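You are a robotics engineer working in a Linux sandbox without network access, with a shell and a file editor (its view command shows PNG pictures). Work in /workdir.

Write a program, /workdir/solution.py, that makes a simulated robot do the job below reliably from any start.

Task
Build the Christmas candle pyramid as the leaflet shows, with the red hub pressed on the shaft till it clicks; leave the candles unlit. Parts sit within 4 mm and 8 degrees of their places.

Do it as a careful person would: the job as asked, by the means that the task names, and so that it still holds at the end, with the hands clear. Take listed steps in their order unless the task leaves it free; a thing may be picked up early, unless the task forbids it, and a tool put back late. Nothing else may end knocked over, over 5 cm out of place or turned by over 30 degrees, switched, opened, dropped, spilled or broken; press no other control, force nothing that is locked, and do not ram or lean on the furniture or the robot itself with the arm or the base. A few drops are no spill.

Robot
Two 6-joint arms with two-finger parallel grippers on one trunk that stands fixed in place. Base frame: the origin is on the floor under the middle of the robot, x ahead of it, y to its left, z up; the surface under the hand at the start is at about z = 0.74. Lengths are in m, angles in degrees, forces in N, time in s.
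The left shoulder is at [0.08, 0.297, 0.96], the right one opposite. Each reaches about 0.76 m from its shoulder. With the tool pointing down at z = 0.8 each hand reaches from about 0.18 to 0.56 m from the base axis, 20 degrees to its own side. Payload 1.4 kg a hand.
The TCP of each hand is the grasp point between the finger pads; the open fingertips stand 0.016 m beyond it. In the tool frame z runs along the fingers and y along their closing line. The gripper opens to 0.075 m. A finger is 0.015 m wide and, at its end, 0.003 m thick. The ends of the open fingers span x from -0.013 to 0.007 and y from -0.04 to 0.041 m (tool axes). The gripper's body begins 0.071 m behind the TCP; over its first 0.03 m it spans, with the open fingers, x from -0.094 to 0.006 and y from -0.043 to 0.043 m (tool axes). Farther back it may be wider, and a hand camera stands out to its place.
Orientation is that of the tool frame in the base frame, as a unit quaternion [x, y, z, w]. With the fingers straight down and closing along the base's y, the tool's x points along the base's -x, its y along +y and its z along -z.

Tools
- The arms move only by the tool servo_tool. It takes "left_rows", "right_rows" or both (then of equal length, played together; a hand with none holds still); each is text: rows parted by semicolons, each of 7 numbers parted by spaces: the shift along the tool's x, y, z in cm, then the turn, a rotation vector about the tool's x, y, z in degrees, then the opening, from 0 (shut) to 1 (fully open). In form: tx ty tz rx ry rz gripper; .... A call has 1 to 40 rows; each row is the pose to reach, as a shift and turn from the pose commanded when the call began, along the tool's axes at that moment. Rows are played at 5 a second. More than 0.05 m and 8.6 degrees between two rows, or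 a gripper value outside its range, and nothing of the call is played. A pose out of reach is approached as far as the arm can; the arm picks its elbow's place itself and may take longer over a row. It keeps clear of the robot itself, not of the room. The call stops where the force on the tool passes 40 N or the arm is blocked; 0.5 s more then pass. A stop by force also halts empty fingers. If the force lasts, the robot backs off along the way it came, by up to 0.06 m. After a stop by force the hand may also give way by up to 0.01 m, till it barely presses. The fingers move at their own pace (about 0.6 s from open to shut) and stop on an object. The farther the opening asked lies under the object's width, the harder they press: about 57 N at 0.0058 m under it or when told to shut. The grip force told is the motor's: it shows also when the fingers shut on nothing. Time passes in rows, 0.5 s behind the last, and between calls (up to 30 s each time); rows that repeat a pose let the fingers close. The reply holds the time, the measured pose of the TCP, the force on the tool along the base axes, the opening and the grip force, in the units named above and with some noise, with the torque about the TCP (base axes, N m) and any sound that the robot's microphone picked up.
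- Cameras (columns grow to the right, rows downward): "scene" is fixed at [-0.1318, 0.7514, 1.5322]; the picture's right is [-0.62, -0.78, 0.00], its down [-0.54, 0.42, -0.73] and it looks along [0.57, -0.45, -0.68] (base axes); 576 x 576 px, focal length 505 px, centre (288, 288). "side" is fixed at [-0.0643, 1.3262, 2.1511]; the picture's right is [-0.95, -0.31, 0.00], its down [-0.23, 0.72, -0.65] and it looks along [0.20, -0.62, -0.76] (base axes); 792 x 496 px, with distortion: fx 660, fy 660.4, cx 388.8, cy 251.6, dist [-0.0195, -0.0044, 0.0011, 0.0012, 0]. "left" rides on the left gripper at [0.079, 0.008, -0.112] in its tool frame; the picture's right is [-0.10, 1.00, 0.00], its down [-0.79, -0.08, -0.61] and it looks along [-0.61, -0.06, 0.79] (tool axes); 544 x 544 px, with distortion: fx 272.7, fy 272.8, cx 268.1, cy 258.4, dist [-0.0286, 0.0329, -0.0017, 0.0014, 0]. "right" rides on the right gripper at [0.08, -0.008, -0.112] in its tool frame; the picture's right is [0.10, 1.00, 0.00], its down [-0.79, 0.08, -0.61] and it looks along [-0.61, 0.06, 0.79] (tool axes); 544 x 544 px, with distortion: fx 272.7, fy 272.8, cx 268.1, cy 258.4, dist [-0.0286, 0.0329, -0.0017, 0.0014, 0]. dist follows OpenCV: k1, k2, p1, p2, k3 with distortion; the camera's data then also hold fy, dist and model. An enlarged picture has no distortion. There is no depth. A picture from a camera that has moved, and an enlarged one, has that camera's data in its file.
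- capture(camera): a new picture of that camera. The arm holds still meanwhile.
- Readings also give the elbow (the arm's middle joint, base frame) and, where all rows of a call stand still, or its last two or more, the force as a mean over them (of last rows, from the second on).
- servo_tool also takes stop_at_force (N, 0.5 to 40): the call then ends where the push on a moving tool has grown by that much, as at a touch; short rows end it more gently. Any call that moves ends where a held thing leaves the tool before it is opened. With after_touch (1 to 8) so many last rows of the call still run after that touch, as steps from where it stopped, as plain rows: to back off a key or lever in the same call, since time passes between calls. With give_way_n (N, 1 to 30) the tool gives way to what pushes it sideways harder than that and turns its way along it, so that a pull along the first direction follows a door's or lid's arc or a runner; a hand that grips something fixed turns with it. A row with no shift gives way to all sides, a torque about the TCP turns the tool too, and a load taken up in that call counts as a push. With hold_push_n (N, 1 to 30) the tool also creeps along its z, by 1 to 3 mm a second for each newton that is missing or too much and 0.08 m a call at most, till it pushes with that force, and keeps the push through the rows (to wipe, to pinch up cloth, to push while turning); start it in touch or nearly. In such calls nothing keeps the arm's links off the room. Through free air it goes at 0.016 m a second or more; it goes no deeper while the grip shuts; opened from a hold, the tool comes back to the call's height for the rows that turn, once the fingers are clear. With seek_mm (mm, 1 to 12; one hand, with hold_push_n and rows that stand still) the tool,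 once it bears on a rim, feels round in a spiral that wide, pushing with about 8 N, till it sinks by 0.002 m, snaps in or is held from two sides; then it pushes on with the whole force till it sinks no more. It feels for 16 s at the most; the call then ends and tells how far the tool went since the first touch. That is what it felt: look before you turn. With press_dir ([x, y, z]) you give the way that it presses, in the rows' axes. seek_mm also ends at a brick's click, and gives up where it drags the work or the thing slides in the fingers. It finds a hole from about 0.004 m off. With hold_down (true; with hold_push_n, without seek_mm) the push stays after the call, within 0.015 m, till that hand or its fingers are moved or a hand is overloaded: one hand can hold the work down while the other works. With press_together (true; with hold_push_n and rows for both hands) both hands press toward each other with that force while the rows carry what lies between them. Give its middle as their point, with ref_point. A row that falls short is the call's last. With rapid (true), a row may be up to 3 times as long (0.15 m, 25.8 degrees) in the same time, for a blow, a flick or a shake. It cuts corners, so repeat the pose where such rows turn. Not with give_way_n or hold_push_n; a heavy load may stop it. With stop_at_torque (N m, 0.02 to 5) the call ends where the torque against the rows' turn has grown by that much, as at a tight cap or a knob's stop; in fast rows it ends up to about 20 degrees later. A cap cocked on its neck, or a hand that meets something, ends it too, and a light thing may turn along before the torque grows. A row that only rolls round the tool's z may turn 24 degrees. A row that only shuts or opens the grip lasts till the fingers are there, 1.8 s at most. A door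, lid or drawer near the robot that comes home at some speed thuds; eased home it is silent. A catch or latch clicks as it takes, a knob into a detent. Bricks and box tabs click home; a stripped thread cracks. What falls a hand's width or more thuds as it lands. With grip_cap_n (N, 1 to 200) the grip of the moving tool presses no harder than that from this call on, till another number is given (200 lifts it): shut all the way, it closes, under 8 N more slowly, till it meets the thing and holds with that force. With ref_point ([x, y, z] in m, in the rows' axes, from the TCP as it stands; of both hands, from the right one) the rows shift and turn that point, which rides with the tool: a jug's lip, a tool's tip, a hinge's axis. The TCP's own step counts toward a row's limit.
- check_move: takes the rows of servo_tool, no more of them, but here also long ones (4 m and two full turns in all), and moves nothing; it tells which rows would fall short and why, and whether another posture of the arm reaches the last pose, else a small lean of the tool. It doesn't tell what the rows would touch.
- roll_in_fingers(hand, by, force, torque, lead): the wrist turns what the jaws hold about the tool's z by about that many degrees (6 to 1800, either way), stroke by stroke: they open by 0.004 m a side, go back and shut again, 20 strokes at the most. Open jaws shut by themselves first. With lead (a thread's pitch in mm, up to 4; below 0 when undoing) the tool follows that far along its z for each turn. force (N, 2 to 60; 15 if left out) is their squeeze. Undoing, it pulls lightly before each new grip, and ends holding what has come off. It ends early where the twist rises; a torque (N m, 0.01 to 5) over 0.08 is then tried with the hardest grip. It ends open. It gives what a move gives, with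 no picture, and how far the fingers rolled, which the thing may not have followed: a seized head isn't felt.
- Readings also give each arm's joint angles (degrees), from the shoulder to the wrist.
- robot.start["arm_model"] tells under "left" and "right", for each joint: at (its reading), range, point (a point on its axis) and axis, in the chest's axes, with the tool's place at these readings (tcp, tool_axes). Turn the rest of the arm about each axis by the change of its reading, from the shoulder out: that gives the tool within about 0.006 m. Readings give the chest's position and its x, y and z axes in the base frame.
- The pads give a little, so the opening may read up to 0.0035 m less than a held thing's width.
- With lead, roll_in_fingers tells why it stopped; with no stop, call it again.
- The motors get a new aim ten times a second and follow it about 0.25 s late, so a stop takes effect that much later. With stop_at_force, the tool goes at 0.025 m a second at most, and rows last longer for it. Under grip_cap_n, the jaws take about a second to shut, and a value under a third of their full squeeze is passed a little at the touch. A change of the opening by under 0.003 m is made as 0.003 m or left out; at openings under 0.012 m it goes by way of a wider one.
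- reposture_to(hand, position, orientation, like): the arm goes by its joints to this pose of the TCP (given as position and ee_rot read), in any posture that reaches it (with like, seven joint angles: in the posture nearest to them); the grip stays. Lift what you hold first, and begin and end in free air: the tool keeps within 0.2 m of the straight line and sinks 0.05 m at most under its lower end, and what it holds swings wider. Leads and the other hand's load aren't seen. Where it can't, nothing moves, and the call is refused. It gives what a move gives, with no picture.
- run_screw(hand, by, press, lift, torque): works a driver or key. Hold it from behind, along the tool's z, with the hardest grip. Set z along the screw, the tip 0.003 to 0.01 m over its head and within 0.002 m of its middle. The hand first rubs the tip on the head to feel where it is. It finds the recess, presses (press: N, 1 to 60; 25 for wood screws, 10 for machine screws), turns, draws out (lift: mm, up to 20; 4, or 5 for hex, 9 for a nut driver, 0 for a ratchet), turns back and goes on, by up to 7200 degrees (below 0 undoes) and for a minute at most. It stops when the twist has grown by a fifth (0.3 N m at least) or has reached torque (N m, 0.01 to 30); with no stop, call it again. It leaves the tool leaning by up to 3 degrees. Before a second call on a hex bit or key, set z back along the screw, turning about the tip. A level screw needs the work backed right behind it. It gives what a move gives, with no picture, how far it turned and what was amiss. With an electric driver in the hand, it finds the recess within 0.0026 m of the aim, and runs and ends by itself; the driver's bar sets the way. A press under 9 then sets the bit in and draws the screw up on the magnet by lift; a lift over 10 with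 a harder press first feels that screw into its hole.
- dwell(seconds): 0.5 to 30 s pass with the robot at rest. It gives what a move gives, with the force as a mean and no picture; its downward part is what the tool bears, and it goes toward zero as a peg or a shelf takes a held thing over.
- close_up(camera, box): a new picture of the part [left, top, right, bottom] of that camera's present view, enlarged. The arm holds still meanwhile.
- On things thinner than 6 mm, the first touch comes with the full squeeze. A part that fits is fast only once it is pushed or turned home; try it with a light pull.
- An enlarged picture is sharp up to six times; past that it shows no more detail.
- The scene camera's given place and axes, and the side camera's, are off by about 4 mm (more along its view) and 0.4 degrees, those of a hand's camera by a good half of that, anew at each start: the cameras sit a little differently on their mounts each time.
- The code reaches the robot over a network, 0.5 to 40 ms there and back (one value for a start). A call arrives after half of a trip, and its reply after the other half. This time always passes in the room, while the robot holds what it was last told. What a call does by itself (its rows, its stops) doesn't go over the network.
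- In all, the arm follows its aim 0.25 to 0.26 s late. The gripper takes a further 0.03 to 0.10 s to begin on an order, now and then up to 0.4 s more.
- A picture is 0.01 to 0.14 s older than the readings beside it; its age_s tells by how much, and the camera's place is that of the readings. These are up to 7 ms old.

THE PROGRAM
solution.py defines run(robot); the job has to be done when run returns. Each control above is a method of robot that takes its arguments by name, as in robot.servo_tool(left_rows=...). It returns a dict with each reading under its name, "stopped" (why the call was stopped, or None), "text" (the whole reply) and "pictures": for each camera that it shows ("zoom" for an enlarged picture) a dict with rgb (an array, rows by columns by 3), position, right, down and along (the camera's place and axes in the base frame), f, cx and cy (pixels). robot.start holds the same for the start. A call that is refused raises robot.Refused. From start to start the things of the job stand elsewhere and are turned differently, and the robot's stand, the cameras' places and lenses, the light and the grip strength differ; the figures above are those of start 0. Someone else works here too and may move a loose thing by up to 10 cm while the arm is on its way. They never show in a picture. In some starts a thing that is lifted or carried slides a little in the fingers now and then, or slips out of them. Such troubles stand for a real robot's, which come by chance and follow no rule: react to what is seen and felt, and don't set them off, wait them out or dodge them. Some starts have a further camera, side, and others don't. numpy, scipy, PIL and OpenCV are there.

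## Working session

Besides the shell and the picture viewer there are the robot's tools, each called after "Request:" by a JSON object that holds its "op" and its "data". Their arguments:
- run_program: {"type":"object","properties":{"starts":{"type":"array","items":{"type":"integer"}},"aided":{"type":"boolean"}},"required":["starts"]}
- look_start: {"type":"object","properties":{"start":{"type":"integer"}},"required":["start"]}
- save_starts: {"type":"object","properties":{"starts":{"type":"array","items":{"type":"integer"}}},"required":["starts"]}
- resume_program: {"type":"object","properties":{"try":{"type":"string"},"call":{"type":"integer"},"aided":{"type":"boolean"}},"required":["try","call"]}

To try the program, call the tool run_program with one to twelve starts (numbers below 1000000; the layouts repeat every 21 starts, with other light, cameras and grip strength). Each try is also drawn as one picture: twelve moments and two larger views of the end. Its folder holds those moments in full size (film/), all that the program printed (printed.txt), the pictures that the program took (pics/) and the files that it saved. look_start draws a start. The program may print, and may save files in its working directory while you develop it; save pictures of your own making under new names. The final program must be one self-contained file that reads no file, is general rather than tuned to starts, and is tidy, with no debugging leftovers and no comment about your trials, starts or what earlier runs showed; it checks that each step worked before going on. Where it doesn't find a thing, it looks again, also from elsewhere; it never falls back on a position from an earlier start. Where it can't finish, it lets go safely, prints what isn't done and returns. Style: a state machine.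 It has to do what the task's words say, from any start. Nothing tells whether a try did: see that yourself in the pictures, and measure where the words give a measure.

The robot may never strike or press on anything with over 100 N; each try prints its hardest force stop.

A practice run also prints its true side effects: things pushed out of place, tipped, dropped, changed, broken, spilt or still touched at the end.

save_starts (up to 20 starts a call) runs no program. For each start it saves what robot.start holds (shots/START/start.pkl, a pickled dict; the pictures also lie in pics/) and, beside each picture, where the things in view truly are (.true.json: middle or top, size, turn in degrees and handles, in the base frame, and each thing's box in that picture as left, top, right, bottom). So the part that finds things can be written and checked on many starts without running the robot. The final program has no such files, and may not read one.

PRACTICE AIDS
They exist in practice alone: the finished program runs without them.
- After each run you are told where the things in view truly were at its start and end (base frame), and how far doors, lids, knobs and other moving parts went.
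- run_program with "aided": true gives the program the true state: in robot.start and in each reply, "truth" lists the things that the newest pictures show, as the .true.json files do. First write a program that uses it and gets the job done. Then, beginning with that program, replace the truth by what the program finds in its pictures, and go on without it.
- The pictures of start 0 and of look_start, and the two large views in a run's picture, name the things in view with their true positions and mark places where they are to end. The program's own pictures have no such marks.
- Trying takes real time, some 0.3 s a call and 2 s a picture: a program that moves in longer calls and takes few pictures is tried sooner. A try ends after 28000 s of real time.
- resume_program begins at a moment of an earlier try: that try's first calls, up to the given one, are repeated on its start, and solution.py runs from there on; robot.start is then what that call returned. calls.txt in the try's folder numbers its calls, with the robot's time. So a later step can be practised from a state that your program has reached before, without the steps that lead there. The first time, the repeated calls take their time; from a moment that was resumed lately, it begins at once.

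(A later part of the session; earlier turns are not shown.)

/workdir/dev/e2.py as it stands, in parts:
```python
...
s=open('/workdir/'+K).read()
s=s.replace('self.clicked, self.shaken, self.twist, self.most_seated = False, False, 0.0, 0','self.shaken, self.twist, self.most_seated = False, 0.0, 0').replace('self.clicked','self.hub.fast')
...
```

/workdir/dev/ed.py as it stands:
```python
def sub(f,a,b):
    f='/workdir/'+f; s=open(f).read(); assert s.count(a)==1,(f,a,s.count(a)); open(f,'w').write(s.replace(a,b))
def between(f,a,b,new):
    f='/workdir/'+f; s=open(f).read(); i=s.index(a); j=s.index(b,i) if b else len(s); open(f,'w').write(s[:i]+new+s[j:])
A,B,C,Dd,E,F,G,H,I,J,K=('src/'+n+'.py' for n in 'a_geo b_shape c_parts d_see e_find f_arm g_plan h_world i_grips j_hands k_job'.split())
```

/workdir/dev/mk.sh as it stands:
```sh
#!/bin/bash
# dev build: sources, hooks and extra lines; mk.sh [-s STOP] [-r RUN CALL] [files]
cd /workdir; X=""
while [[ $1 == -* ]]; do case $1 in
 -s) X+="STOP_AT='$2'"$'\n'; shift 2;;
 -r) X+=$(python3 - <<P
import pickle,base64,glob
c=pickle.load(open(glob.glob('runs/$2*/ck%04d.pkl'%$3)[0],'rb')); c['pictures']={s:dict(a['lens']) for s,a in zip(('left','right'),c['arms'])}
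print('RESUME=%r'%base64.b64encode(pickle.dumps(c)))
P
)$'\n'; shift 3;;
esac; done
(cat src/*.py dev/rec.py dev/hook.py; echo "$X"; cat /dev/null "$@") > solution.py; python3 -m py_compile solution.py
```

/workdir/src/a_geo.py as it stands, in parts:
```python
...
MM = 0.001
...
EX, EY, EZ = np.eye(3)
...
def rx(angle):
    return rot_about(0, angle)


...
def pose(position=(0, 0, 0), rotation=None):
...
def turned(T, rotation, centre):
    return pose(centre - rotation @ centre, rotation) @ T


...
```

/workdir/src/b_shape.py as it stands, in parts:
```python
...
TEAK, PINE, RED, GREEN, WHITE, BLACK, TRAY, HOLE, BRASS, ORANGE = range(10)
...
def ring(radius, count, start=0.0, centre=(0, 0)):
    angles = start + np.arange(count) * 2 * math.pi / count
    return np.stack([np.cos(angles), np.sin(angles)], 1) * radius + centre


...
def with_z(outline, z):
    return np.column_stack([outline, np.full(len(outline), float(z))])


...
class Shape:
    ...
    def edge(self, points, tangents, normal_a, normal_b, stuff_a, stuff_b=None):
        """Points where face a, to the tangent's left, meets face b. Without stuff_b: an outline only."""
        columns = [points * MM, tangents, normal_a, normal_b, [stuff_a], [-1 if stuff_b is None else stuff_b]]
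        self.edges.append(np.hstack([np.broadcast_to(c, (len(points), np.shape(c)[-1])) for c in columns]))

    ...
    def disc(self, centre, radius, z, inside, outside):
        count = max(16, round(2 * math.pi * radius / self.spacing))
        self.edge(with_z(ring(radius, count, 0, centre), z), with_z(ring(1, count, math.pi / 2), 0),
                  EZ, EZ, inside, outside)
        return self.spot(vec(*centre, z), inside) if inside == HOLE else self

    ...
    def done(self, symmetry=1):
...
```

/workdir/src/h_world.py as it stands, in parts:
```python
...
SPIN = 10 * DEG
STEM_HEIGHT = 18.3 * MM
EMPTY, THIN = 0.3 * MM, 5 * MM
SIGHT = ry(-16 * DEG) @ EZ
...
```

```bash
cd /workdir; cat src/c_parts.py src/e_find.py
```

```text
# ---------------------------------------------------------------------------------------------
# The kit. The world frame is the tray's: origin on its top, x away from the robot, y to the left.
# ---------------------------------------------------------------------------------------------

TABLE_EDGE = -265 * MM
PADS = vec(-3, 0, 6) * MM


def tray_shape():
    """The board with its racks for pillars, candles, figures and paddles."""
    s = Shape(2.5, 4.5).box(-212, 129.6, -380, 380, -9, 0, TRAY, foot=False)
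    s.box(-102, -74, -290, -124, 0, 12, TRAY).box(-176, -148, -215, -39, 0, 12, TRAY).box(-178, -146, -16, 128, 0, 10, TRAY)
    for y in (0, 56, 112):
        s.disc((-162, y), 3.5, 10, HOLE, TRAY)
    for x in (-140.1, -4.1):
        s.box(x - 12.9, x + 12.7, 153, 337, 0, 20, TRAY).box(x + 44.2, x + 49.8, 153, 337, 0, 19.8, TRAY)
        for y in (170, 245, 320):
            s.mark(rectangle(x - 6.1, x + 6.1, y - 3.9, y + 3.9), 20, HOLE, TRAY)
    return s.done()


def base_shape():
    s = Shape(1.5, 5).prism(ring(102.7 / math.cos(math.pi / 8), 8, math.pi / 8), 0, 18, TEAK)
    for centre in ring(73.5, 4, math.pi / 4):
        s.disc(centre, 4.6, 18, HOLE, TEAK)
    for centre in ring(85, 4):
        s.disc(centre, 7.4, 18, HOLE, BRASS).disc(centre, 15, 18, BRASS, TEAK)
    return s.disc((0, 0), 4.2, 18, HOLE, BRASS).disc((0, 0), 8, 18, BRASS, TEAK).done(4)


def cross_shape():
    s = Shape()
    for k in range(2):
        s.prism(rectangle(-85.2, 85.2, -10.7, 10.7, 5.5), 0, 9, TEAK, pose(rotation=rz((k + 0.5) * math.pi / 2)))
    for centre in ring(73.5, 4, math.pi / 4):
        s.disc(centre, 5, 9, HOLE, TEAK)
    s.lathe([(17, 0), (17, 9), (13.7, 11.5), (13.7, 22.5), (12.2, 24)], TEAK)
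    return s.disc((0, 0), 4.9, 24, HOLE, TEAK).done(4)


def turntable_shape():
    s = Shape().lathe([(55.9, 13.9), (55.9, 23.05)], WHITE, creases=(1,))
    s.lathe([(2.5, 0), (3.7, 2), (3.7, 13.9)], PINE)
    s.lathe([(4, 23.05), (4, 163), (3, 164), (2.5, 164), (2.5, 177.6), (1.3, 180)], PINE)
    for centre in ring(35, 3, math.pi):
        s.disc(centre, 3.4, 23.05, HOLE, WHITE)
    return s.done(3)


def hub_shape():
    s = Shape().lathe([(27, 0), (28.9, 2), (28.9, 20)], RED, creases=(2,))
    s.lathe([(7, 20), (5, 24), (8, 31), (6.2, 36.6), (4.2, 38)], RED)
    for k in range(6):
        s.mark(rectangle(13.2, 24.8, -3.7, 3.7) @ rz(k * math.pi / 3)[:2, :2].T, 20, HOLE, RED)
    return s.done(6)


def pillar_shape():
    half = [(8, 10), (8, 24.3), (5.6, 28.5), (7.6, 33.3), (5.6, 38.5), (7.5, 48.5)]
    return Shape().lathe([(2.6, 0), (4, 1.8), (4, 10)] + half + [(r, 136 - z) for r, z in half[::-1]]
                         + [(4, 126), (4, 135), (2.5, 137)], PINE).done()


def candle_shape():
    return Shape(glossy=True).lathe([(5.8, 0), (7, 1.5), (7, 66), (1.3, 74)], RED).done()


def tree_shape():
    s = Shape().lathe([(1.8, 0), (3, 1.2), (3, 7), (9, 7), (9, 10), (4.5, 10), (4.5, 15)], PINE)
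    return s.lathe([(15, 15), (15, 23.6), (10.5, 28), (12, 28), (12, 36.7), (7.7, 41), (9, 41), (9, 49.7), (5, 54),
                    (6, 54), (0.7, 67)], GREEN).done()


def snowman_shape():
    """It faces along x."""
    s = Shape().lathe([(1.8, 0), (3, 1.2), (3, 7)], PINE)
    s.lathe([(8.6, 7), (11.9, 10.8), (13.7, 15), (14, 19.2), (13.2, 23.5), (11, 27.7), (8.6, 30.2)], WHITE)
    s.lathe([(9.2, 30.2), (9.2, 32.6)], RED).lathe([(8, 32.6), (9.5, 35.4), (10, 38.4), (9.4, 41.7), (7.6, 45)], WHITE)
    for radius, angle, z in ((14.6, 0, 19), (13.5, 0, 24.5), (10, 21, 42), (10, -21, 42)):
        s.spot(polar(radius, angle * DEG, z), HOLE)
    for radius in (11, 12, 13, 14):
        s.spot(vec(radius, 0, 38.5), ORANGE)
    return s.lathe([(11, 45), (11, 47.4), (7, 47.4), (7, 59)], BLACK).done()


def paddle_shape():
    """Origin at the middle of the tenon's end; x along the stem, z up."""
    along = pose((0, 0, 0), vec((0, 0, 1), (1, 0, 0), (0, 1, 0)))
    s = Shape().prism(rectangle(-5, 5, 13, 23.7, 0.7), -5.1, 56.7, PINE, along, sharp=False)
    s.box(-5.1, 5.1, -3.1, 3.1, 0, 13, PINE, sharp=False)
    half = vec((52.3, 9), (96, 21.8), (99.5, 21.4), (102.4, 19.4), (106.8, 12.8), (110.7, 4.7))
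    s.prism(np.vstack([half * (1, -1), half[::-1]]), -1, 1, PINE, pose((0, 0, 18.3), rx(30.5 * DEG)), sharp=False)
    return s.done()


def finger_shape(side):
    """The finger on the tool's +y or -y side, measured from its pad."""
    s = Shape(1.5)
    cuts = [with_z(rectangle(back, 6, *sorted((side * inner, side * outer))), z) for z, back, inner, outer in
            ((14.5, -6.4, 0, 2.7), (-12, -30, 0.9, 7.1), (-50, -64, 2.7, 23.2), (-63.5, -97, 2.7, 24.5))]
    for upper, lower in zip(cuts, cuts[1:]):
        s.loft(lower, upper, BLACK, sharp=False, foot=False, lid=upper is cuts[0])
    s.box(-97, 7, *sorted((side * -8, side * 25)), -72, -63.5)
    return s.done()


def palm_shape():
    """The gripper's body and motor."""
    s = Shape(grain=7).box(-95, 7, -44, 44, -92, -64).box(-95, -70, -16, 16, -112, -92)
    return s.prism(ring(30, 12, 0, (-44, 0)), -196, -92).done()


def camera_shape():
    """The hand camera on its stalk, in the tool's axes but from the lens."""
    s = Shape().box(-98, 0, -6, 6, -18, -6)
    return s.box(-12, 12, -14, 14, -26, -3, frame=pose(rotation=ry(-38 * DEG))).done()


# ---------------------------------------------------------------------------------------------
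# Searching: where a picture was taken from, and where things lie, without a close guess.
# ---------------------------------------------------------------------------------------------

SPINS = wrap(np.arange(180) * 2 * DEG)


def edge_field(colour):
    """Edges as complex numbers of size up to 1, at twice the angle of their normal."""
    logs = log_colour(colour) * CONTRAST
    slope = cv2.Sobel(logs, -1, 1, 0, scale=0.25) + 1j * cv2.Sobel(logs, -1, 0, 1, scale=0.25)
    return (slope ** 2).sum(-1) / ((np.abs(slope) ** 2).sum(-1) + 0.15 ** 2)


def camera_guesses(view, frames, count=6):
    """Poses of the camera from which the flat parts of the frames would look most like the picture.
    It may be shifted by 0.2 m and turned by 8 degrees from where it is believed to be."""
    step, cells = 4 * MM, (256, 384)
    believed = view.camera.T
    eye = believed[:3, 3]
    spots, turns = [], []
    for frame in frames:
        local, tangent = frame.shape.outline(apply(inv(frame.T), eye))[:2]
        points, tangent = apply(frame.T, local), tangent @ frame.T[:3, :3].T
        keep = (points[:, 2] < 25 * MM) & (np.abs(tangent[:, 2]) < 0.1)
        spots.append((eye + (points - eye) * (eye[2] / (eye[2] - points[:, 2:])))[keep] - eye * (1, 1, 0))
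        turns.append(-(tangent[keep, 1] + 1j * tangent[keep, 0]) ** 2 * frame.shape.spacing)
    spots, turns = np.vstack(spots), np.concatenate(turns)
    waves = np.meshgrid(*(scipy.fft.fftfreq(n) for n in cells), indexing='ij')
    blur = np.exp(-2 * math.pi ** 2 * (waves[0] ** 2 + waves[1] ** 2))
    yaws, templates = np.arange(-8, 9, 2) * DEG, []
    for yaw in yaws:
        template = np.zeros(cells, complex)
        index = np.round(spots @ rz(yaw).T / step).astype(int)
        np.add.at(template, (index[:, 0] % cells[0], index[:, 1] % cells[1]), turns * np.exp(-2j * yaw))
        templates.append(np.complex64(np.conj(scipy.fft.fft2(template)) * blur))
    offsets = np.stack([*np.meshgrid(*((np.arange(n) - n // 2) * step for n in cells), indexing='ij'),
                        np.zeros(cells)], -1)
    plausible_shift = norm(offsets) < 0.2
    found = []
    for tilt in itertools.product(np.arange(-7.5, 8, 2.5) * DEG, repeat=2):
        camera = turned(believed, rot([*tilt, 0]), eye)
        pixels, depth = view.pixels(apply(believed @ inv(camera), offsets + eye * (1, 1, 0)))
        field = edge_field(view.sample(pixels, 1)) * (view.inside(pixels, 4) & (depth > 0.03))
        spectrum = scipy.fft.fft2(np.complex64(field))
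        for yaw, template in zip(yaws, templates):
            match = scipy.fft.ifft2(spectrum * template).real * plausible_shift
            best = np.unravel_index(match.argmax(), cells)
            found.append((match[best], shifted(turned(camera, rz(-yaw), eye), -offsets[best] @ rz(yaw))))
    return [camera for _, camera in sorted(found, key=lambda item: -item[0])[:count]]


class Volume:
    """Values on a grid that fills a box."""

    def __init__(self, low, high, step):
        axes = [np.arange(*span, dtype=np.float32) for span in zip(low, high, step)]
        self.low, self.step, self.size = np.float32(low), np.float32(step), [len(axis) for axis in axes]
        self.cells = np.stack(np.meshgrid(*axes, indexing='ij'), -1).reshape(-1, 3)

    def index(self, points):
        index = ((points - self.low) / self.step + 0.5).astype(np.int32)
        return np.ravel_multi_index(np.moveaxis(index, -1, 0), self.size, mode='clip')

    def draw(self, chance, count, rng):
        chance = np.float64(chance) * (self.cells[:, 0] > TABLE_EDGE - 20 * MM) + 1e-12
        return rng.choice(len(chance), count, p=chance / chance.sum())


class Evidence:
    """How far some views agree on each stuff in each cell of a box, and on level edges of pine near its floor."""

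    def __init__(self, views, low, high):
        self.box = Volume((*low, -16 * MM), (*high, 130 * MM), vec(4, 4, 4) * MM)
        self.floor = Volume((*low, -9 * MM), (*high, 48 * MM), vec(2, 2, 4) * MM)
        shares = np.zeros((len(self.box.cells), BLACK + 2), np.float32)
        edges = np.zeros((*self.floor.size, 2), np.complex64)
        for view in views:
            maps = self.maps(view)
            shares += self.lookup(view, maps, self.box.cells)[1]
            for k, level in enumerate(np.moveaxis(self.floor.cells.reshape(*self.floor.size, 3), 2, 0)):
                pixels, found = self.lookup(view, maps[..., [PINE, -1]], level)
                edges[..., k, 0] += edge_field(view.sample(pixels)) * cv2.dilate(found[..., 0], np.ones((3, 3)))
                edges[..., k, 1] += found[..., 1]
        self.shares = (shares[:, :-1] / (shares[:, -1:] + 1)).T.copy()
        self.edges = (edges[..., 0] / (edges[..., 1] + 1)).ravel()

    @staticmethod
    def maps(view):
        """At half the picture's size: a map for each stuff, and one of where the hand isn't in the way."""
        pixels = np.stack(np.meshgrid(*(np.arange(1, n + 1, 2.0) for n in view.size)), -1)
        logs = log_colour(view.sample(pixels, 1))
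        maps = [resemblance(logs, stuff, (0.2, 0.025, 0.03)) for stuff in range(BLACK + 1)]
        maps[PINE] *= np.clip((logs[..., 1] + 0.22 * (logs[..., 0] - 5)) / 0.7, 0, 1) ** 2
        coarse = pixels[2::4, 2::4]
        shown = view.shows(view.camera.T[:3, 3] + view.rays(coarse.reshape(-1, 2)) * 0.25).reshape(coarse.shape[:2])
        shown = cv2.resize(np.float32(shown), pixels.shape[1::-1])
        return np.stack(maps + [np.ones_like(shown)], -1) * shown[..., None]

    @staticmethod
    def lookup(view, maps, points):
        """The points' pixels and what the maps hold there, weighted by how near and how steep the view is."""
        pixels, depth = view.pixels(points)
        column, row = np.moveaxis((np.clip(pixels, 0, view.size - 1) / 2).astype(int), -1, 0)
        rays = points - np.float32(view.camera.T[:3, 3])
        weight = rays[..., 2] ** 2 / (rays ** 2).sum(-1) ** 2 * (view.inside(pixels, 4) & (depth > 0.05))
        return pixels, maps[row, column] * weight[..., None]

    def explain(self, frame):
        """Strikes out what a solid accounts for."""
        near = np.flatnonzero(norm(self.box.cells - np.float32(frame.middle)) < frame.shape.radius + FAR)
        near = near[frame.shape.distance(apply(np.float32(inv(frame.T)), self.box.cells[near])) < 8 * MM]
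        self.shares[np.ix_(list(set(frame.shape.stuffs) - {None}), near)] *= 0.3

    def guesses(self, shape, rolls, rng):
        """Likely poses of a shape, the best first. It stands (roll 0) or lies, rolled about its x by one of rolls.
        A turned shape is found by its colours, a flat one also by its edges."""
        points, stuff, weight = probes(shape, rng)
        flat = shape.flat

        def poses(rows):
            axes = rz(rows[:, 3]) @ ry(rows[:, 4]) @ rx(rows[:, 5])
            return pose(rows[:, :3] - axes @ shape.centre, axes)

        def rate(rows):
            T = np.float32(poses(rows))
            lowest = (T[:, 2, :3] @ shape.corners.T).min(1) + T[:, 2, 3]
            adrift = (np.maximum(np.abs(lowest - 6 * MM) - 16 * MM, 0) + np.maximum(TABLE_EDGE - rows[:, 0], 0)
                      + np.clip(lowest - 3 * MM, 0, 9 * MM) * (rows[:, 5] == 0) / 2)
            score = self.shares[stuff, self.box.index(apply(T, points))] @ weight - adrift / (30 * MM)
            if not flat:
                return score
            along = (T[:, 1, :3] + 1j * T[:, 0, :3]) @ np.float32(rims[:, 3:6].T)
            return 0.3 * score - 2 * (self.edges[self.floor.index(apply(T, np.float32(rims[:, :3])))] * along.conj() ** 2).real.mean(1)

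        count = 200000 if flat else 40000
        rows = np.zeros((count, 6))
        rows[:, 3], rows[:, 5] = rng.uniform(0, 2 * math.pi, count), rng.choice(rolls, count)
        if flat:
            rims = shape.edges[(shape.edges[:, 0] > 50 * MM) | (rng.random(len(shape.edges)) < 0.4)]
            rims = rims[rng.choice(len(rims), 60, replace=False)]
            cells, anchors = self.floor.draw(np.abs(self.edges) ** 3, count, rng), rims[rng.integers(len(rims), size=count)]
            along = (rx(rows[:, 5]) @ anchors[:, 3:6, None])[..., 0]
            rows[:, 3] = -np.angle(self.edges[cells]) / 2 - np.arctan2(along[:, 1], along[:, 0]) + math.pi * rng.integers(2, size=count)
            rows[:, :3], rows[:, 4], anchors = self.floor.cells[cells], rng.normal(0, 0.15, count), anchors[:, :3]
        else:
            main = np.bincount(stuff).argmax()
            rows[:, :3] = self.box.cells[self.box.draw(self.shares[main] ** 4, count, rng)]
            anchors = rng.choice(points[(weight > 0) & (stuff == main)], count)
        rows[:, :3] -= (poses(rows)[:, :3, :3] @ (anchors - shape.centre)[..., None])[..., 0]
        for width in (1, 0.8, 0.6, 0.4, 0.3, 0.2, 0.15):
            score = np.concatenate([rate(some) for some in np.array_split(rows, 1 + len(rows) // 4000)])
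            order = np.argsort(-score)
            bins = np.round(rows[order] / (0.04, 0.04, 1, math.pi / 2, 9, math.pi / 2)) % (99, 99, 1, 4, 1, 4) @ (1, 100, 0, 1e4, 0, 1e5)
            best = order[np.sort(np.unique(bins, return_index=True)[1])[:int(100 + 250 * width) * 2]]
            found, lying = list(zip(score[best], poses(rows[best]))), rows[best, 5:] != 0
            steps = rng.normal(0, width, (24, len(best), 6)) * (vec(3, 3, 3, 50, 70, 200) if flat else vec(6, 6, 6, 250, 150, 250)) / 1000
            steps[..., 4:] *= lying
            steps[0] = 0
            rows = (rows[best] + steps).reshape(-1, 6)
        return found


def probes(shape, rng, count=50):
    """Points in the shape and just around it, the stuff there or nearby, and weights that tell the two apart."""
    points = shape.skin[rng.integers(len(shape.skin), size=1500)] + rng.normal(0, 4 * MM, (1500, 3))
    points = points[points[:, 2] < 125 * MM]
    depth = (np.einsum('cfd,pd->pcf', shape.planes[..., :3], points) - shape.planes[..., 3]).max(2)
    inner, outer = (np.flatnonzero(where)[:count] for where in (depth.min(1) < 0, depth.min(1) > 4.5 * MM))
    chosen = np.concatenate([inner, outer])
    weight = np.concatenate([np.full(len(inner), 1 / len(inner)), np.full(len(outer), -0.8 / len(outer))])
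    return np.float32(points[chosen]), np.array(shape.stuffs)[depth.argmin(1)[chosen]], weight


def best_views(views, frame, count):
    """The sharpest views of a frame, no two from the same place."""
    points, chosen = apply(frame.T, frame.shape.corners[::3]), {}
    sharpness = [view.shows(points).mean() ** 2 * view.focal[0] / np.median(norm(points - view.camera.T[:3, 3])) for view in views]
    for k in np.argsort(sharpness)[::-1]:
        if sharpness[k] > 0 and len(chosen) < count:
            chosen.setdefault(views[k].camera.T.tobytes(), views[k])
    return list(chosen.values())


def spin_scores(T, spots, views, solids):
    """How well some spots of colour, in the frame T, match the views at each of the SPINS about its z."""
    places, stuff = (np.array(column) for column in zip(*spots))
    points = apply(T @ pose(rotation=rz(SPINS)), places)
    score = np.zeros(len(SPINS))
    for view in views:
        shown = view.shows(points.reshape(-1, 3), solids).reshape(points.shape[:2])
        match = resemblance(log_colour(view.sample(view.pixels(points)[0])), stuff, (0.3, 0.1, 0.1))
        score += ((match - 0.3) * shown).sum(1)
    return (score + np.roll(score, 1) + np.roll(score, -1)) / 3


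def respin(frame, scores):
    """Turns a frame about its z to the best of the SPINS. Returns the scores as seen from there."""
    best = np.argmax(scores - 0.02 * np.abs(SPINS))
    frame.local = frame.local @ pose(rotation=rz(SPINS[best]))
    return np.roll(scores, -best)


def overlap(a, b, depth=2.5 * MM):
    return a.shape.distance(apply(inv(a.T) @ b.T, b.shape.skin[::3])).min() < -depth or (
        a.shape is b.shape and norm(a.middle - b.middle) < 12 * MM)


def refine(frame, views, solids, doubt, reaches, any_spin=True):
    """Fits a frame to views that were kept. Returns the share of its edges that they bear out, and their merit."""
    upright = frame.T[2, 2] > 0.9995 and not frame.shape.flat
    centre = Frame(frame.T @ pose(frame.shape.centre))
    frame.attach(centre)
    free = {centre: spread(doubt, vec(0.05, 0.05, 2) * doubt if upright else 2 * doubt)}
    if frame.shape.spots and any_spin:
        Fit(views, [frame], solids + [frame], free, reaches[:2])
        respin(frame, spin_scores(frame.T, frame.shape.spots, views, solids + [frame]))
        reaches = reaches[1:]
    share, count = Fit(views, [frame], solids + [frame], free, reaches).support()
    frame.attach(None)
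    frame.seen = share, count
    return share * min(1, count / 120), (share - 0.55) * math.sqrt(count) - 0.5 * (frame.T[2, 2] < -0.6)


def twins(frame):
    """Poses with nearly the same outline: a flat part or the cross turned over, the squat hub upright at any turn,
    a lying part end for end."""
    shape, poses = frame.shape, []
    if shape.flat or shape.symmetry == 4 and (frame.T[2, 2] < 0.999 or frame.T[2, 3] > 10 * MM):
        poses = [frame.T @ turned(pose(), rx(math.pi), np.median(shape.skin, axis=0))]
    elif shape.symmetry == 6:
        poses = pose(frame.middle - shape.centre if frame.T[2, 2] > 0.9 else frame.middle * (1, 1, 0), rz(np.arange(4) * 15 * DEG))
    elif abs(frame.T[2, 2]) < 0.5:
        poses = shifted(turned(frame.T, rz(math.pi), frame.middle), np.outer((-14, -7, 0, 7, 14), frame.T[:3, 2] * (1, 1, 0)) * MM)
    return [frame] + [Frame(T, None, shape) for T in poses]


def best_fit(frames, views, solids, doubt, reaches, any_spin=True):
    """Refines some frames. Returns the one of most merit and the share of its edges that the views bear out."""
    marks = [refine(frame, views, solids, doubt, reaches, any_spin) for frame in frames]
    k = np.argmax([merit for _, merit in marks])
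    return frames[k], marks[k][0]


def slid_poses(thing, views, rng, count=14):
    """Poses, told by their colours, into which a thing may have slid and swung between the pads that hold it."""
    shape, size = thing.shape, rng.choice((0.15, 0.4, 1), (20000, 1))
    local = pose(rng.normal(0, 0.6 * shape.radius, (len(size), 3)) * (1, 0, 1) * size, ry(rng.normal(0, size[:, 0]))) @ thing.local
    T = np.float32(thing.parent.T @ local[shape.distance(apply(inv(local), PADS)) < 4 * MM][:4000])
    points, stuff, weight = probes(shape, rng)
    score = np.zeros(len(T))
    for view in views if len(T) else ():
        pixels = view.pixels(apply(T, points))[0]
        score += (resemblance(log_colour(view.sample(pixels, 1)), stuff, (0.2, 0.04, 0.04)) * view.inside(pixels)) @ weight
    found, corners = [thing.T], shape.corners[::4]
    for guess in T[np.argsort(-score)[:600]]:
        if len(found) < count and norm(apply(np.array(found), corners) - apply(guess, corners)).max(1).min() > 9 * MM:
            found.append(np.float64(guess))
    return found


def detect(kind, count, views, guesses, solids):
    """Up to count frames with the kind's shape that the views bear out and that lie in none of the solids."""
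    tried, found = [], []
    for score, T in guesses:
        frame = Frame(T, None, kind.shape)
        if score > 0.15 and len(tried) < kind.tries and sum(norm(frame.middle - other.middle) < 22 * MM for other in tried) < 3 and not any(
                overlap(frame, other, 6 * MM) for other in solids[1:]):
            tried.append(frame)
    marks = [refine(frame, best_views(views, frame, 3), solids, 4, (9, 6, 3)) for frame in tried]
    for (share, _), frame in sorted(zip(marks, tried), key=lambda item: -item[0][1]):
        if share > 0.3 and len(found) < count and not any(overlap(frame, other) for other in found + solids[1:]):
            frame, share = best_fit(twins(frame), best_views(views, frame, 5), solids + found, 2, (5, 4, 3))
            frame.share = share  # dev
            if share > 0.48:
                found.append(frame)
    return found
```

```bash
cd /workdir; grep -h "travel" tmp/dry*.txt | awk '{print $4}' | sort -n | head -5; grep -h "travel" tmp/dry*.txt | sed 's/.*clear \[//; s/\]//' | awk '{print $2}' | sort -n | head -8; grep -h "trouble" tmp/dry*.txt | sort | uniq -c; cat dev/t27.py dev/t28.py dev/t21.py; cat src/b_shape.py
```

```text
0.03
0.03
0.03
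0.03
0.03
1.59
1.85
1.91
2.92
3.06
3.1
3.85
3.85
from t20 import *
solids=[w.tray]+w.things
ev=Evidence([v for v in views if v.dist is not None],*WHOLE_KIT)
for t in w.things: ev.explain(t)
G=ev.guesses(kind.shape,kind.rolls,np.random.default_rng(0))
if name=='cross':
    for f in detect(kind,1,views,G,solids):
        for g in twins(Frame(f.T,None,kind.shape)):
            m=refine(g,best_views(views,g,5),solids,2,(5,4,3)); print(g.T[:3,3]*1000,g.T[:3,2],m,g.seen)
            m=refine(g,best_views(views,g,5),solids,2,(3,2,1.2)); print('  fine',g.T[:3,3]*1000,g.T[:3,2],m,g.seen)
else:
    n=0
    for k,(s,T) in enumerate(G):
        f=Frame(T,None,kind.shape); d=apply(T,EZ*.018)
        if abs(d[1])<.37 and -.2<d[0]<.12 and n<14:
            n+=1; ov=[o.kind.name for o in solids[1:] if overlap(f,o,6*MM)]
            m=refine(f,best_views(views,f,3),solids,4,(9,6,3)); g=Frame(T,None,kind.shape); m2=refine(g,best_views(views,g,3),solids,8,(18,12,6,3))
            print(k,'%.2f'%s,(d*1000).round(),T[:3,2],ov,'-> %.2f'%m[0],'wide %.2f'%m2[0],(apply(g.T,EZ*.018)*1000).round(),g.T[:3,2])
from t20 import *
solids=[w.tray]+w.things
f=Frame(pose(vec(-78.92,128.63,25.32)*MM,rot(vec(.18,-.02,0))@rz(107*DEG)),None,kind.shape); V=best_views(views,f,5)
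print(refine(f,V,solids,2,(5,4,3)),np.median(kind.shape.skin,axis=0))
a,b=twins(f); ims=[overlay(v,[g],size=500) for g in (a,b) for v in V[:3]]; save('/workdir/tmp/a.png',grid(ims,3))
from t20 import *
for seed in range(3):
    part.known=False; w.rng=np.random.default_rng(seed); t=time.time(); w.find(views,*WHOLE_KIT); print(run,call,seed,part.known,'%.0fs'%(time.time()-t),flush=True)


# ---------------------------------------------------------------------------------------------
# Shapes: edges for matching against pictures, convex cells for hiding and clearance.
# ---------------------------------------------------------------------------------------------

TEAK, PINE, RED, GREEN, WHITE, BLACK, TRAY, HOLE, BRASS, ORANGE = range(10)
CELL_FACES = 14
GOLDEN = 0.6180339887
FAR = 20 * MM
SPOKES = vec(*itertools.product((-1, -0.3, 0.3, 1), repeat=3), (0.01, 0.01, 1))


def ring(radius, count, start=0.0, centre=(0, 0)):
    angles = start + np.arange(count) * 2 * math.pi / count
    return np.stack([np.cos(angles), np.sin(angles)], 1) * radius + centre


def rectangle(x0, x1, y0, y1, bevel=0.0):
    if not bevel:
        return vec((x0, y0), (x1, y0), (x1, y1), (x0, y1))
    return vec((x0 + bevel, y0), (x1 - bevel, y0), (x1, y0 + bevel), (x1, y1 - bevel),
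               (x1 - bevel, y1), (x0 + bevel, y1), (x0, y1 - bevel), (x0, y0 + bevel))


def with_z(outline, z):
    return np.column_stack([outline, np.full(len(outline), float(z))])


def midpoints(length, spacing):
    count = max(1, round(length / spacing))
    return (np.arange(count) + 0.5) / count


def thinned(points, grain):
    return points[np.unique(np.round(points / grain) @ (1, 1e4, 1e8), return_index=True)[1]]


class Shape:
    """Built in millimetres, kept in metres."""

    def __init__(self, spacing=1.0, grain=4.0, glossy=False):
        self.spacing, self.grain, self.glossy, self.grid = spacing, grain, glossy, None
        self.edges, self.limbs, self.skin, self.spots = [], [], [], []
        self.planes, self.spheres, self.stuffs = [], [], []

    def edge(self, points, tangents, normal_a, normal_b, stuff_a, stuff_b=None):
        """Points where face a, to the tangent's left, meets face b. Without stuff_b: an outline only."""
        columns = [points * MM, tangents, normal_a, normal_b, [stuff_a], [-1 if stuff_b is None else stuff_b]]
        self.edges.append(np.hstack([np.broadcast_to(c, (len(points), np.shape(c)[-1])) for c in columns]))

    def line(self, start, end, *faces):
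        self.edge(start + midpoints(norm(end - start), self.spacing)[:, None] * (end - start),
                  unit(end - start), *faces)

    def patch(self, a, b, c, d):
        """Covers the face between the lines ab and cd with skin points."""
        u, v = (np.linspace(0, 1, 2 + int(max(norm(p), norm(q)) / self.grain * 1.5))
                for p, q in ((b - a, d - c), (c - a, d - b)))
        near, far = a + u[:, None] * (b - a), c + u[:, None] * (d - c)
        self.skin.append((near + v[:, None, None] * (far - near)).reshape(-1, 3) * MM)

    def cell(self, lower, upper, stuff):
        """A convex solid between two outlines that run anticlockwise; returns its faces' normals."""
        points = np.vstack([lower, upper])
        onward = np.roll(lower + upper, -1, 0) - lower - upper
        top = unit(np.cross(onward[0], onward[1]))
        normals = np.vstack([unit(np.cross(onward, upper - lower)), -top, top])
        planes = np.column_stack([normals, (points @ normals.T).max(0) * MM])
        self.planes.append(planes[np.arange(CELL_FACES) % len(planes)])
        centre = (points.min(0) + points.max(0)) / 2
        self.spheres.append(np.append(centre, norm(points - centre).max()) * MM)
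        self.stuffs.append(stuff)
        return normals

    def loft(self, lower, upper, stuff=None, sharp=True, foot=True, lid=True):
        """A convex solid with its edges; one that is not sharp shows only its outline."""
        normals = self.cell(lower, upper, stuff)
        crease = stuff if sharp else None
        count = len(lower)
        for i in range(count):
            j = (i + 1) % count
            self.patch(lower[i], lower[j], upper[i], upper[j])
            if lid:
                self.patch(upper[i], upper[j], upper.mean(0), upper.mean(0))
            if stuff is None:
                continue
            if lid:
                self.line(upper[i], upper[j], normals[-1], normals[i], stuff, crease)
            if foot:
                self.line(lower[i], lower[j], normals[i], normals[-2], stuff, crease)
            self.line(lower[j], upper[j], normals[i], normals[j], stuff, crease)
        return self

    def prism(self, outline, z0, z1, stuff=None, frame=np.eye(4), **style):
        return self.loft(apply(frame, with_z(outline, z0)), apply(frame, with_z(outline, z1)), stuff, **style)

    def box(self, x0, x1, y0, y1, z0, z1, stuff=None, **style):
        return self.prism(rectangle(x0, x1, y0, y1), z0, z1, stuff, **style)

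    def mark(self, outline, z, inside, outside):
        """A hole's rim or an inlay on a face that looks up."""
        points = with_z(outline, z)
        for start, end in zip(points, np.roll(points, -1, 0)):
            self.line(start, end, EZ, EZ, inside, outside)
        return self.spot(points.mean(0), inside)

    def disc(self, centre, radius, z, inside, outside):
        count = max(16, round(2 * math.pi * radius / self.spacing))
        self.edge(with_z(ring(radius, count, 0, centre), z), with_z(ring(1, count, math.pi / 2), 0),
                  EZ, EZ, inside, outside)
        return self.spot(vec(*centre, z), inside) if inside == HOLE else self

    def spot(self, point, stuff):
        """A small patch of colour that tells which way the shape is turned."""
        self.spots.append((point * MM, stuff))
        return self

    def lathe(self, profile, stuff, creases=()):
        """A turned solid about z. The profile holds (radius, z) from the foot up; creases index it."""
        profile = np.array(profile, float)
        profile = np.vstack([(0, profile[0, 1]), profile, (0, profile[-1, 1])])
        steps = np.diff(profile, axis=0)
        normals = unit(np.column_stack([steps[:, 1], -steps[:, 0]]))
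        for k, (start, step, normal) in enumerate(zip(profile, steps, normals)):
            if step[1] > 0:
                along = start + midpoints(norm(step), self.spacing)[:, None] * step
                self.limbs.append(np.column_stack([along * MM, np.tile([*normal, stuff], (len(along), 1))]))
                end = start + step
                self.cell(with_z(ring(start[0], 12), start[1]), with_z(ring(end[0], 12), end[1]), stuff)
            for radius, z in start + np.linspace(0, 1, 1 + int(norm(step) / 4), endpoint=False)[:, None] * step:
                self.skin.append(with_z(ring(radius, 3 + int(radius * 1.5), z), z) * MM)
            bulge = k and steps[k - 1, 0] * step[1] - steps[k - 1, 1] * step[0] > 0
            if bulge or k - 1 in creases:
                count = max(12, round(2 * math.pi * start[0] / self.spacing))
                above, below = (with_z(ring(n[0], count), n[1]) for n in (normal, normals[k - 1]))
                self.edge(with_z(ring(start[0], count), start[1]), with_z(ring(1, count, math.pi / 2), 0),
                          above, below, stuff, stuff if k - 1 in creases else None)
        return self

    def done(self, symmetry=1):
        self.symmetry = symmetry
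        self.edges = np.vstack(self.edges or [np.zeros((0, 14))])
        self.limbs = np.vstack(self.limbs or [np.zeros((0, 5))])
        self.planes, self.spheres = np.array(self.planes), np.array(self.spheres)
        skin = np.vstack(self.skin)
        self.corners = skin[np.unique((skin @ SPOKES.T).argmax(0))]
        self.skin = np.vstack([thinned(skin, self.grain * MM), self.corners])
        self.flat = self.stuffs[0] == PINE and not len(self.limbs)
        self.centre = (self.skin.min(0) + self.skin.max(0)) / 2
        self.radius = norm(self.skin - self.centre).max()
        return self

    def outline(self, eye):
        """What shows from eye: points, tangents, the stuff to the left and right (-1: open), and a lottery."""
        point, tangent, a, b = (self.edges[:, k:k + 3] for k in (0, 3, 6, 9))
        stuff_a, stuff_b = self.edges[:, 12], self.edges[:, 13]
        sight = unit(eye - point)
        face_a, face_b = (a * sight).sum(1), (b * sight).sum(1)
        only_a, only_b = (face_a > 0) & (face_b <= 0), (face_b > 0) & (face_a <= 0)
        both = (face_a > 0) & (face_b > 0) & (stuff_b >= 0)
        keep = np.flatnonzero(only_a | only_b | both)
        flip = only_b[keep] | (both & (face_a < 0.06) & (face_b > face_a))[keep]
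        own = np.where(flip & (stuff_b[keep] >= 0), stuff_b[keep], stuff_a[keep])
        other = np.where((both & (np.minimum(face_a, face_b) > 0.06))[keep], stuff_b[keep], -1)
        found = [(point[keep], tangent[keep] * np.where(flip, -1, 1)[:, None], own, other, keep)]
        radius, z, out, up, stuff = self.limbs.T
        cosine = (out * radius + up * (z - eye[2])) / (out * max(math.hypot(*eye[:2]), 1e-9))
        keep = np.flatnonzero(np.abs(cosine) < 1)
        for side in (1, -1):
            angle = math.atan2(eye[1], eye[0]) + side * np.arccos(cosine[keep])
            way = np.column_stack([np.cos(angle), np.sin(angle)])
            found.append((np.column_stack([way * radius[keep, None], z[keep]]),
                          side * np.column_stack([-way * up[keep, None], out[keep]]),
                          stuff[keep], np.full(len(keep), -1), keep))
        point, tangent, own, other, index = (np.concatenate(column) for column in zip(*found))
        return point, tangent, own.astype(int), other.astype(int), index * GOLDEN % 1

    def mirrors(self, eye):
        """Whether it is glossy and seen end-on from close by, so that its sides take the colours around them."""
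        return self.glossy and norm(eye - self.centre) < 0.19 and abs(unit(eye - self.centre)[2]) > 0.85

    def hides(self, eye, points, margin):
        """Which points lie behind the solid, grown by margin, as seen from eye."""
        rays = points - eye
        length = norm(rays)
        rays = rays / length[:, None]
        centres = self.spheres[:, :3] - eye
        along = rays @ centres.T
        reach = self.spheres[:, 3] + max(margin, 0) * 1.7
        i, k = np.nonzero(((centres ** 2).sum(1) - along ** 2 < reach ** 2) & (along - reach < length[:, None]))
        planes = self.planes[k]
        rate = np.einsum('pfd,pd->pf', planes[..., :3], rays[i])
        cross = (planes[..., 3] + margin - planes[..., :3] @ eye) / np.where(np.abs(rate) < 1e-9, 1e-9, rate)
        enter = np.where(rate <= -1e-9, cross, 0).max(1, initial=0)
        leave = np.where(rate > -1e-9, cross, np.inf).min(1, initial=np.inf)
        hidden = np.zeros(len(points), bool)
        hidden[i[(enter < leave) & (enter < length[i] - 4 * max(margin, 0))]] = True
        return hidden

    def distance(self, points):
        """How far points lie outside the solid (below 0: inside), up to FAR, read from a grid."""
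        if self.grid is None:
            self.step = max(1.0 * MM, np.prod(np.ptp(self.skin, axis=0) + 2 * FAR) ** (1 / 3) / 100)
            self.corner = np.float32(self.skin.min(0) - FAR - self.step)
            axes = [np.arange(low, high + FAR + 2 * self.step, self.step, dtype=np.float32)
                    for low, high in zip(self.corner, self.skin.max(0))]
            self.grid = np.full([len(axis) for axis in axes], FAR, np.float32)
            for planes, sphere in zip(np.float32(self.planes), self.spheres):
                window = tuple(slice(*np.searchsorted(axis, (c - sphere[3] - FAR, c + sphere[3] + FAR)))
                               for axis, c in zip(axes, sphere))
                x, y, z = np.ix_(*(axis[part] for axis, part in zip(axes, window)))
                depth = functools.reduce(np.maximum, (a * x + b * y + (c * z - d) for a, b, c, d in planes))
                self.grid[window] = np.minimum(self.grid[window], depth)
            self.grid[[0, -1]] = self.grid[:, [0, -1]] = self.grid[:, :, [0, -1]] = FAR
        index = ((points - self.corner) * np.float32(1 / self.step) + np.float32(0.5)).astype(np.int32)
        return self.grid.take(np.ravel_multi_index(np.moveaxis(index, -1, 0), self.grid.shape, mode='clip'))
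```

```bash
cd /workdir/dev; export OMP_NUM_THREADS=1 OPENBLAS_NUM_THREADS=1; cat t20.py; cat > /tmp/e.py <<'EOF'
from ed import *
sub(E, "poses = [frame.T @ turned(pose(), rx(math.pi), np.median(shape.skin, axis=0))]", "poses = [frame.T @ turned(pose(), rx(math.pi), EZ * (STEM_HEIGHT if shape.flat else ARM_HEIGHT))]")
sub(H, "STEM_HEIGHT = 18.3 * MM\n", "")
sub(C, "TABLE_EDGE = -265 * MM\n", "TABLE_EDGE = -265 * MM\nSTEM_HEIGHT, ARM_HEIGHT = 18.3 * MM, 4.5 * MM\n")
EOF
PYTHONPATH=$PYTHONPATH:/workdir/dev python3 /tmp/e.py && ./mk.sh; cd /workdir/dev; python3 t28.py 042_start172 cross 405
```

```text
# t20 RUN NAME CALL: the search for a part on the views of the survey that begins at that call
from off import *
import sys,base
run,name,call=sys.argv[1],sys.argv[2],int(sys.argv[3]); N=notes(run); job=job_at(run); w=job.world
ids=[i for i,n in N.items() if call<=n['n']<=call+44 and not n['loose']]
views=kept(w,N,ids); kind=w.kinds[name]; part=w.named(name)[0]; part.known=False
if __name__=='__main__':
    ev=Evidence([v for v in views if v.dist is not None],*WHOLE_KIT)
    for t in w.things: ev.explain(t)
    solids=[w.tray]+w.things
    for seed in range(2):
        G=ev.guesses(kind.shape,kind.rolls,np.random.default_rng(seed))
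        for s,T in G[:7]:
            f=Frame(T,None,kind.shape); ov=[o.kind.name for o in solids[1:] if overlap(f,o,6*MM)]
            m=refine(f,best_views(views,f,3),solids,4,(9,6,3))
            print('%.2f'%s,T[:3,3]*1000,T[:3,2],ov,'->',f.T[:3,3]*1000,f.T[:3,2],np.array(m),f.seen[1],[o.kind.name for o in solids[1:] if overlap(f,o)])
        print([(f.T[:3,3]*1000,f.T[:3,2],f.seen) for f in detect(kind,1,views,G,solids)])
(np.float64(0.8476917484551072), np.float64(8.88598649529407)) [0.   0.   0.01]
```

```bash
cd /workdir/dev; export OMP_NUM_THREADS=1 OPENBLAS_NUM_THREADS=1; python3 t27.py 042_start172 cross 405
```

```text
[-78.92 128.63  25.32] [-0.02 -0.18  0.98] (np.float64(0.840272792534099), np.float64(8.68881070691769)) (np.float64(0.840272792534099), np.int64(896))
  fine [-78.92 128.63  25.32] [-0.02 -0.18  0.98] (np.float64(0.8388370423546303), np.float64(8.64583402480112)) (np.float64(0.8388370423546303), np.int64(896))
[-80.21 126.95  34.21] [ 0.02  0.12 -0.99] (np.float64(0.053727613494377345), np.float64(-15.47065517147688)) (np.float64(0.053727613494377345), np.int64(910))
  fine [-79.84 124.31  36.15] [-0.04  0.17 -0.99] (np.float64(0.48441345365053323), np.float64(-2.433413072502126)) (np.float64(0.48441345365053323), np.int64(869))
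```

View /workdir/tmp/a.png

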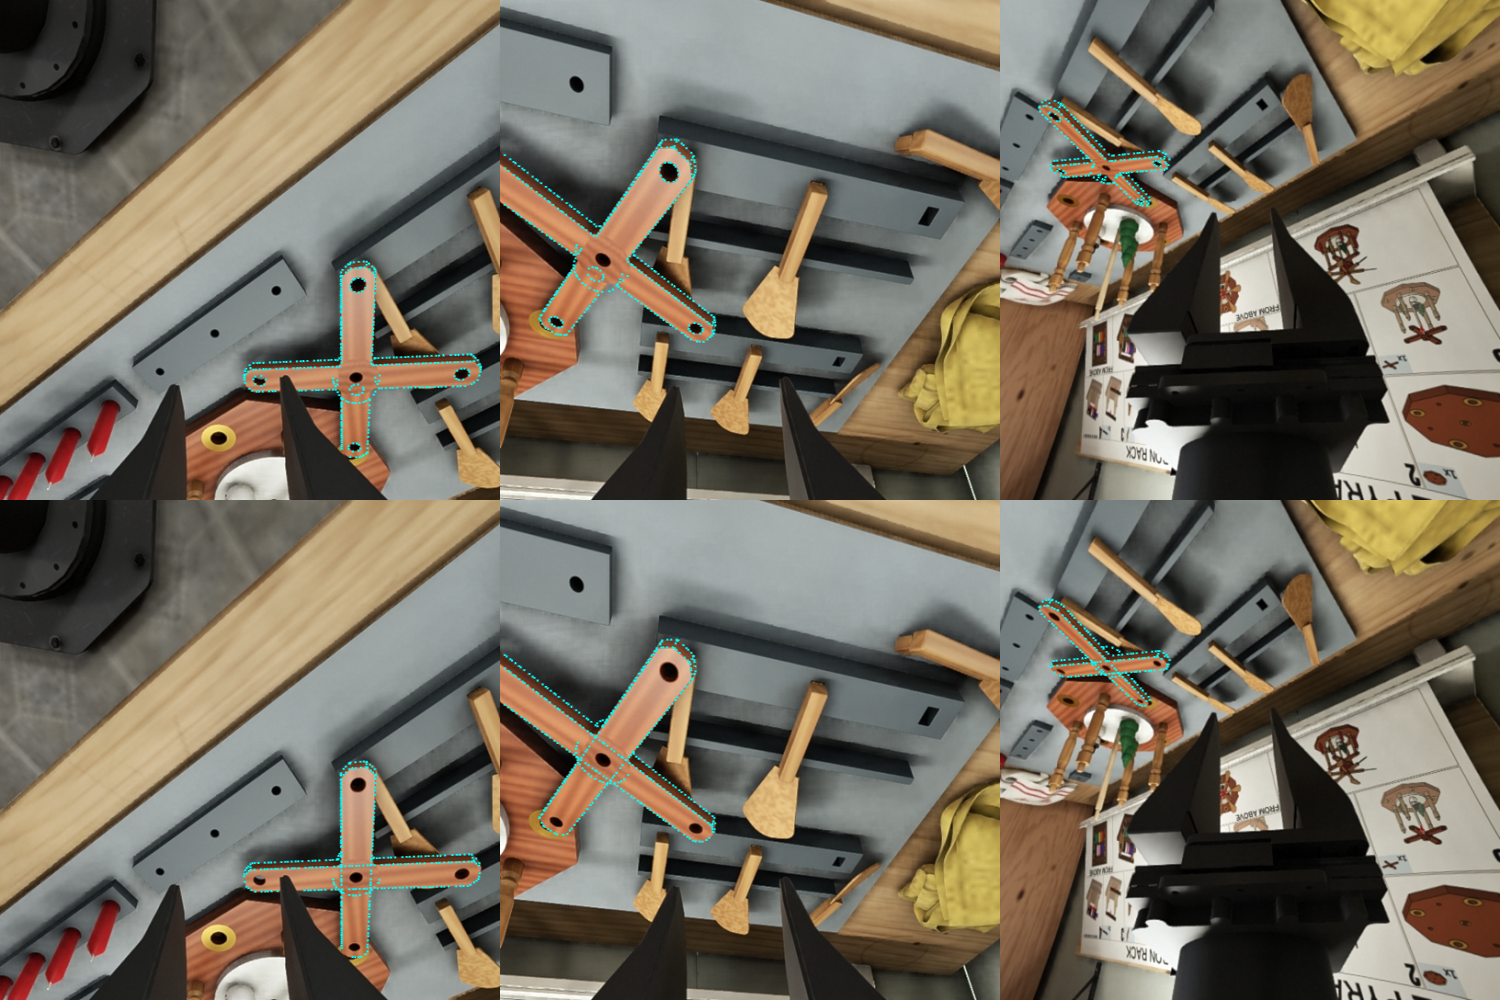

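```bash
cd /workdir/dev; export OMP_NUM_THREADS=1 OPENBLAS_NUM_THREADS=1; cat > /tmp/e.py <<'EOF'
from ed import *
sub(B, '''    def disc(self, centre, radius, z, inside, outside):
        count = max(16, round(2 * math.pi * radius / self.spacing))
        self.edge(with_z(ring(radius, count, 0, centre), z), with_z(ring(1, count, math.pi / 2), 0),
                  EZ, EZ, inside, outside)
''', '''    def disc(self, centre, radius, z, inside, outside, up=1):
        count = max(16, round(2 * math.pi * radius / self.spacing))
        self.edge(with_z(ring(radius, count, 0, centre), z), with_z(ring(up, count, math.pi / 2), 0),
                  EZ * up, EZ * up, inside, outside)
''')
sub(C, '''        s.disc(centre, 5, 9, HOLE, TEAK)
''', '''        s.disc(centre, 5, 9, HOLE, TEAK).disc(centre, 5, 0, HOLE, TEAK, -1)
''')
sub(C, '''s.disc((0, 0), 4.9, 24, HOLE, TEAK).done(4)''', '''s.disc((0, 0), 4.9, 24, HOLE, TEAK).disc((0, 0), 4.9, 0, HOLE, TEAK, -1).done(4)''')
EOF
PYTHONPATH=$PYTHONPATH:/workdir/dev python3 /tmp/e.py && ./mk.sh; cd /workdir/dev; python3 t27.py 042_start172 cross 405; python3 t21.py 042_start172 cross 405
```

```text
[-79.1  126.99  34.19] [ 0.02  0.18 -0.98] (np.float64(0.8776297335203366), np.float64(9.661804715684891)) (np.float64(0.8776297335203366), np.int64(962))
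  fine [-79.09 126.99  34.19] [ 0.02  0.18 -0.98] (np.float64(0.8741234221598878), np.float64(9.553052524806414)) (np.float64(0.8741234221598878), np.int64(962))
[-78.9  128.67  25.32] [-0.02 -0.18  0.98] (np.float64(0.8432234432234432), np.float64(8.752609268174167)) (np.float64(0.8432234432234432), np.int64(891))
  fine [-78.9  128.68  25.32] [-0.02 -0.18  0.98] (np.float64(0.8432234432234432), np.float64(8.752609268174167)) (np.float64(0.8432234432234432), np.int64(891))
   found cross 0.88 [-79.1  126.99  34.19] tilt 170 yaw -118
042_start172 405 0 True 9s
   found cross 0.88 [-79.1  126.99  34.19] tilt 170 yaw -118
042_start172 405 1 True 9s
   found cross 0.88 [-79.07 126.99  34.19] tilt 170 yaw -119
042_start172 405 2 True 8s
```

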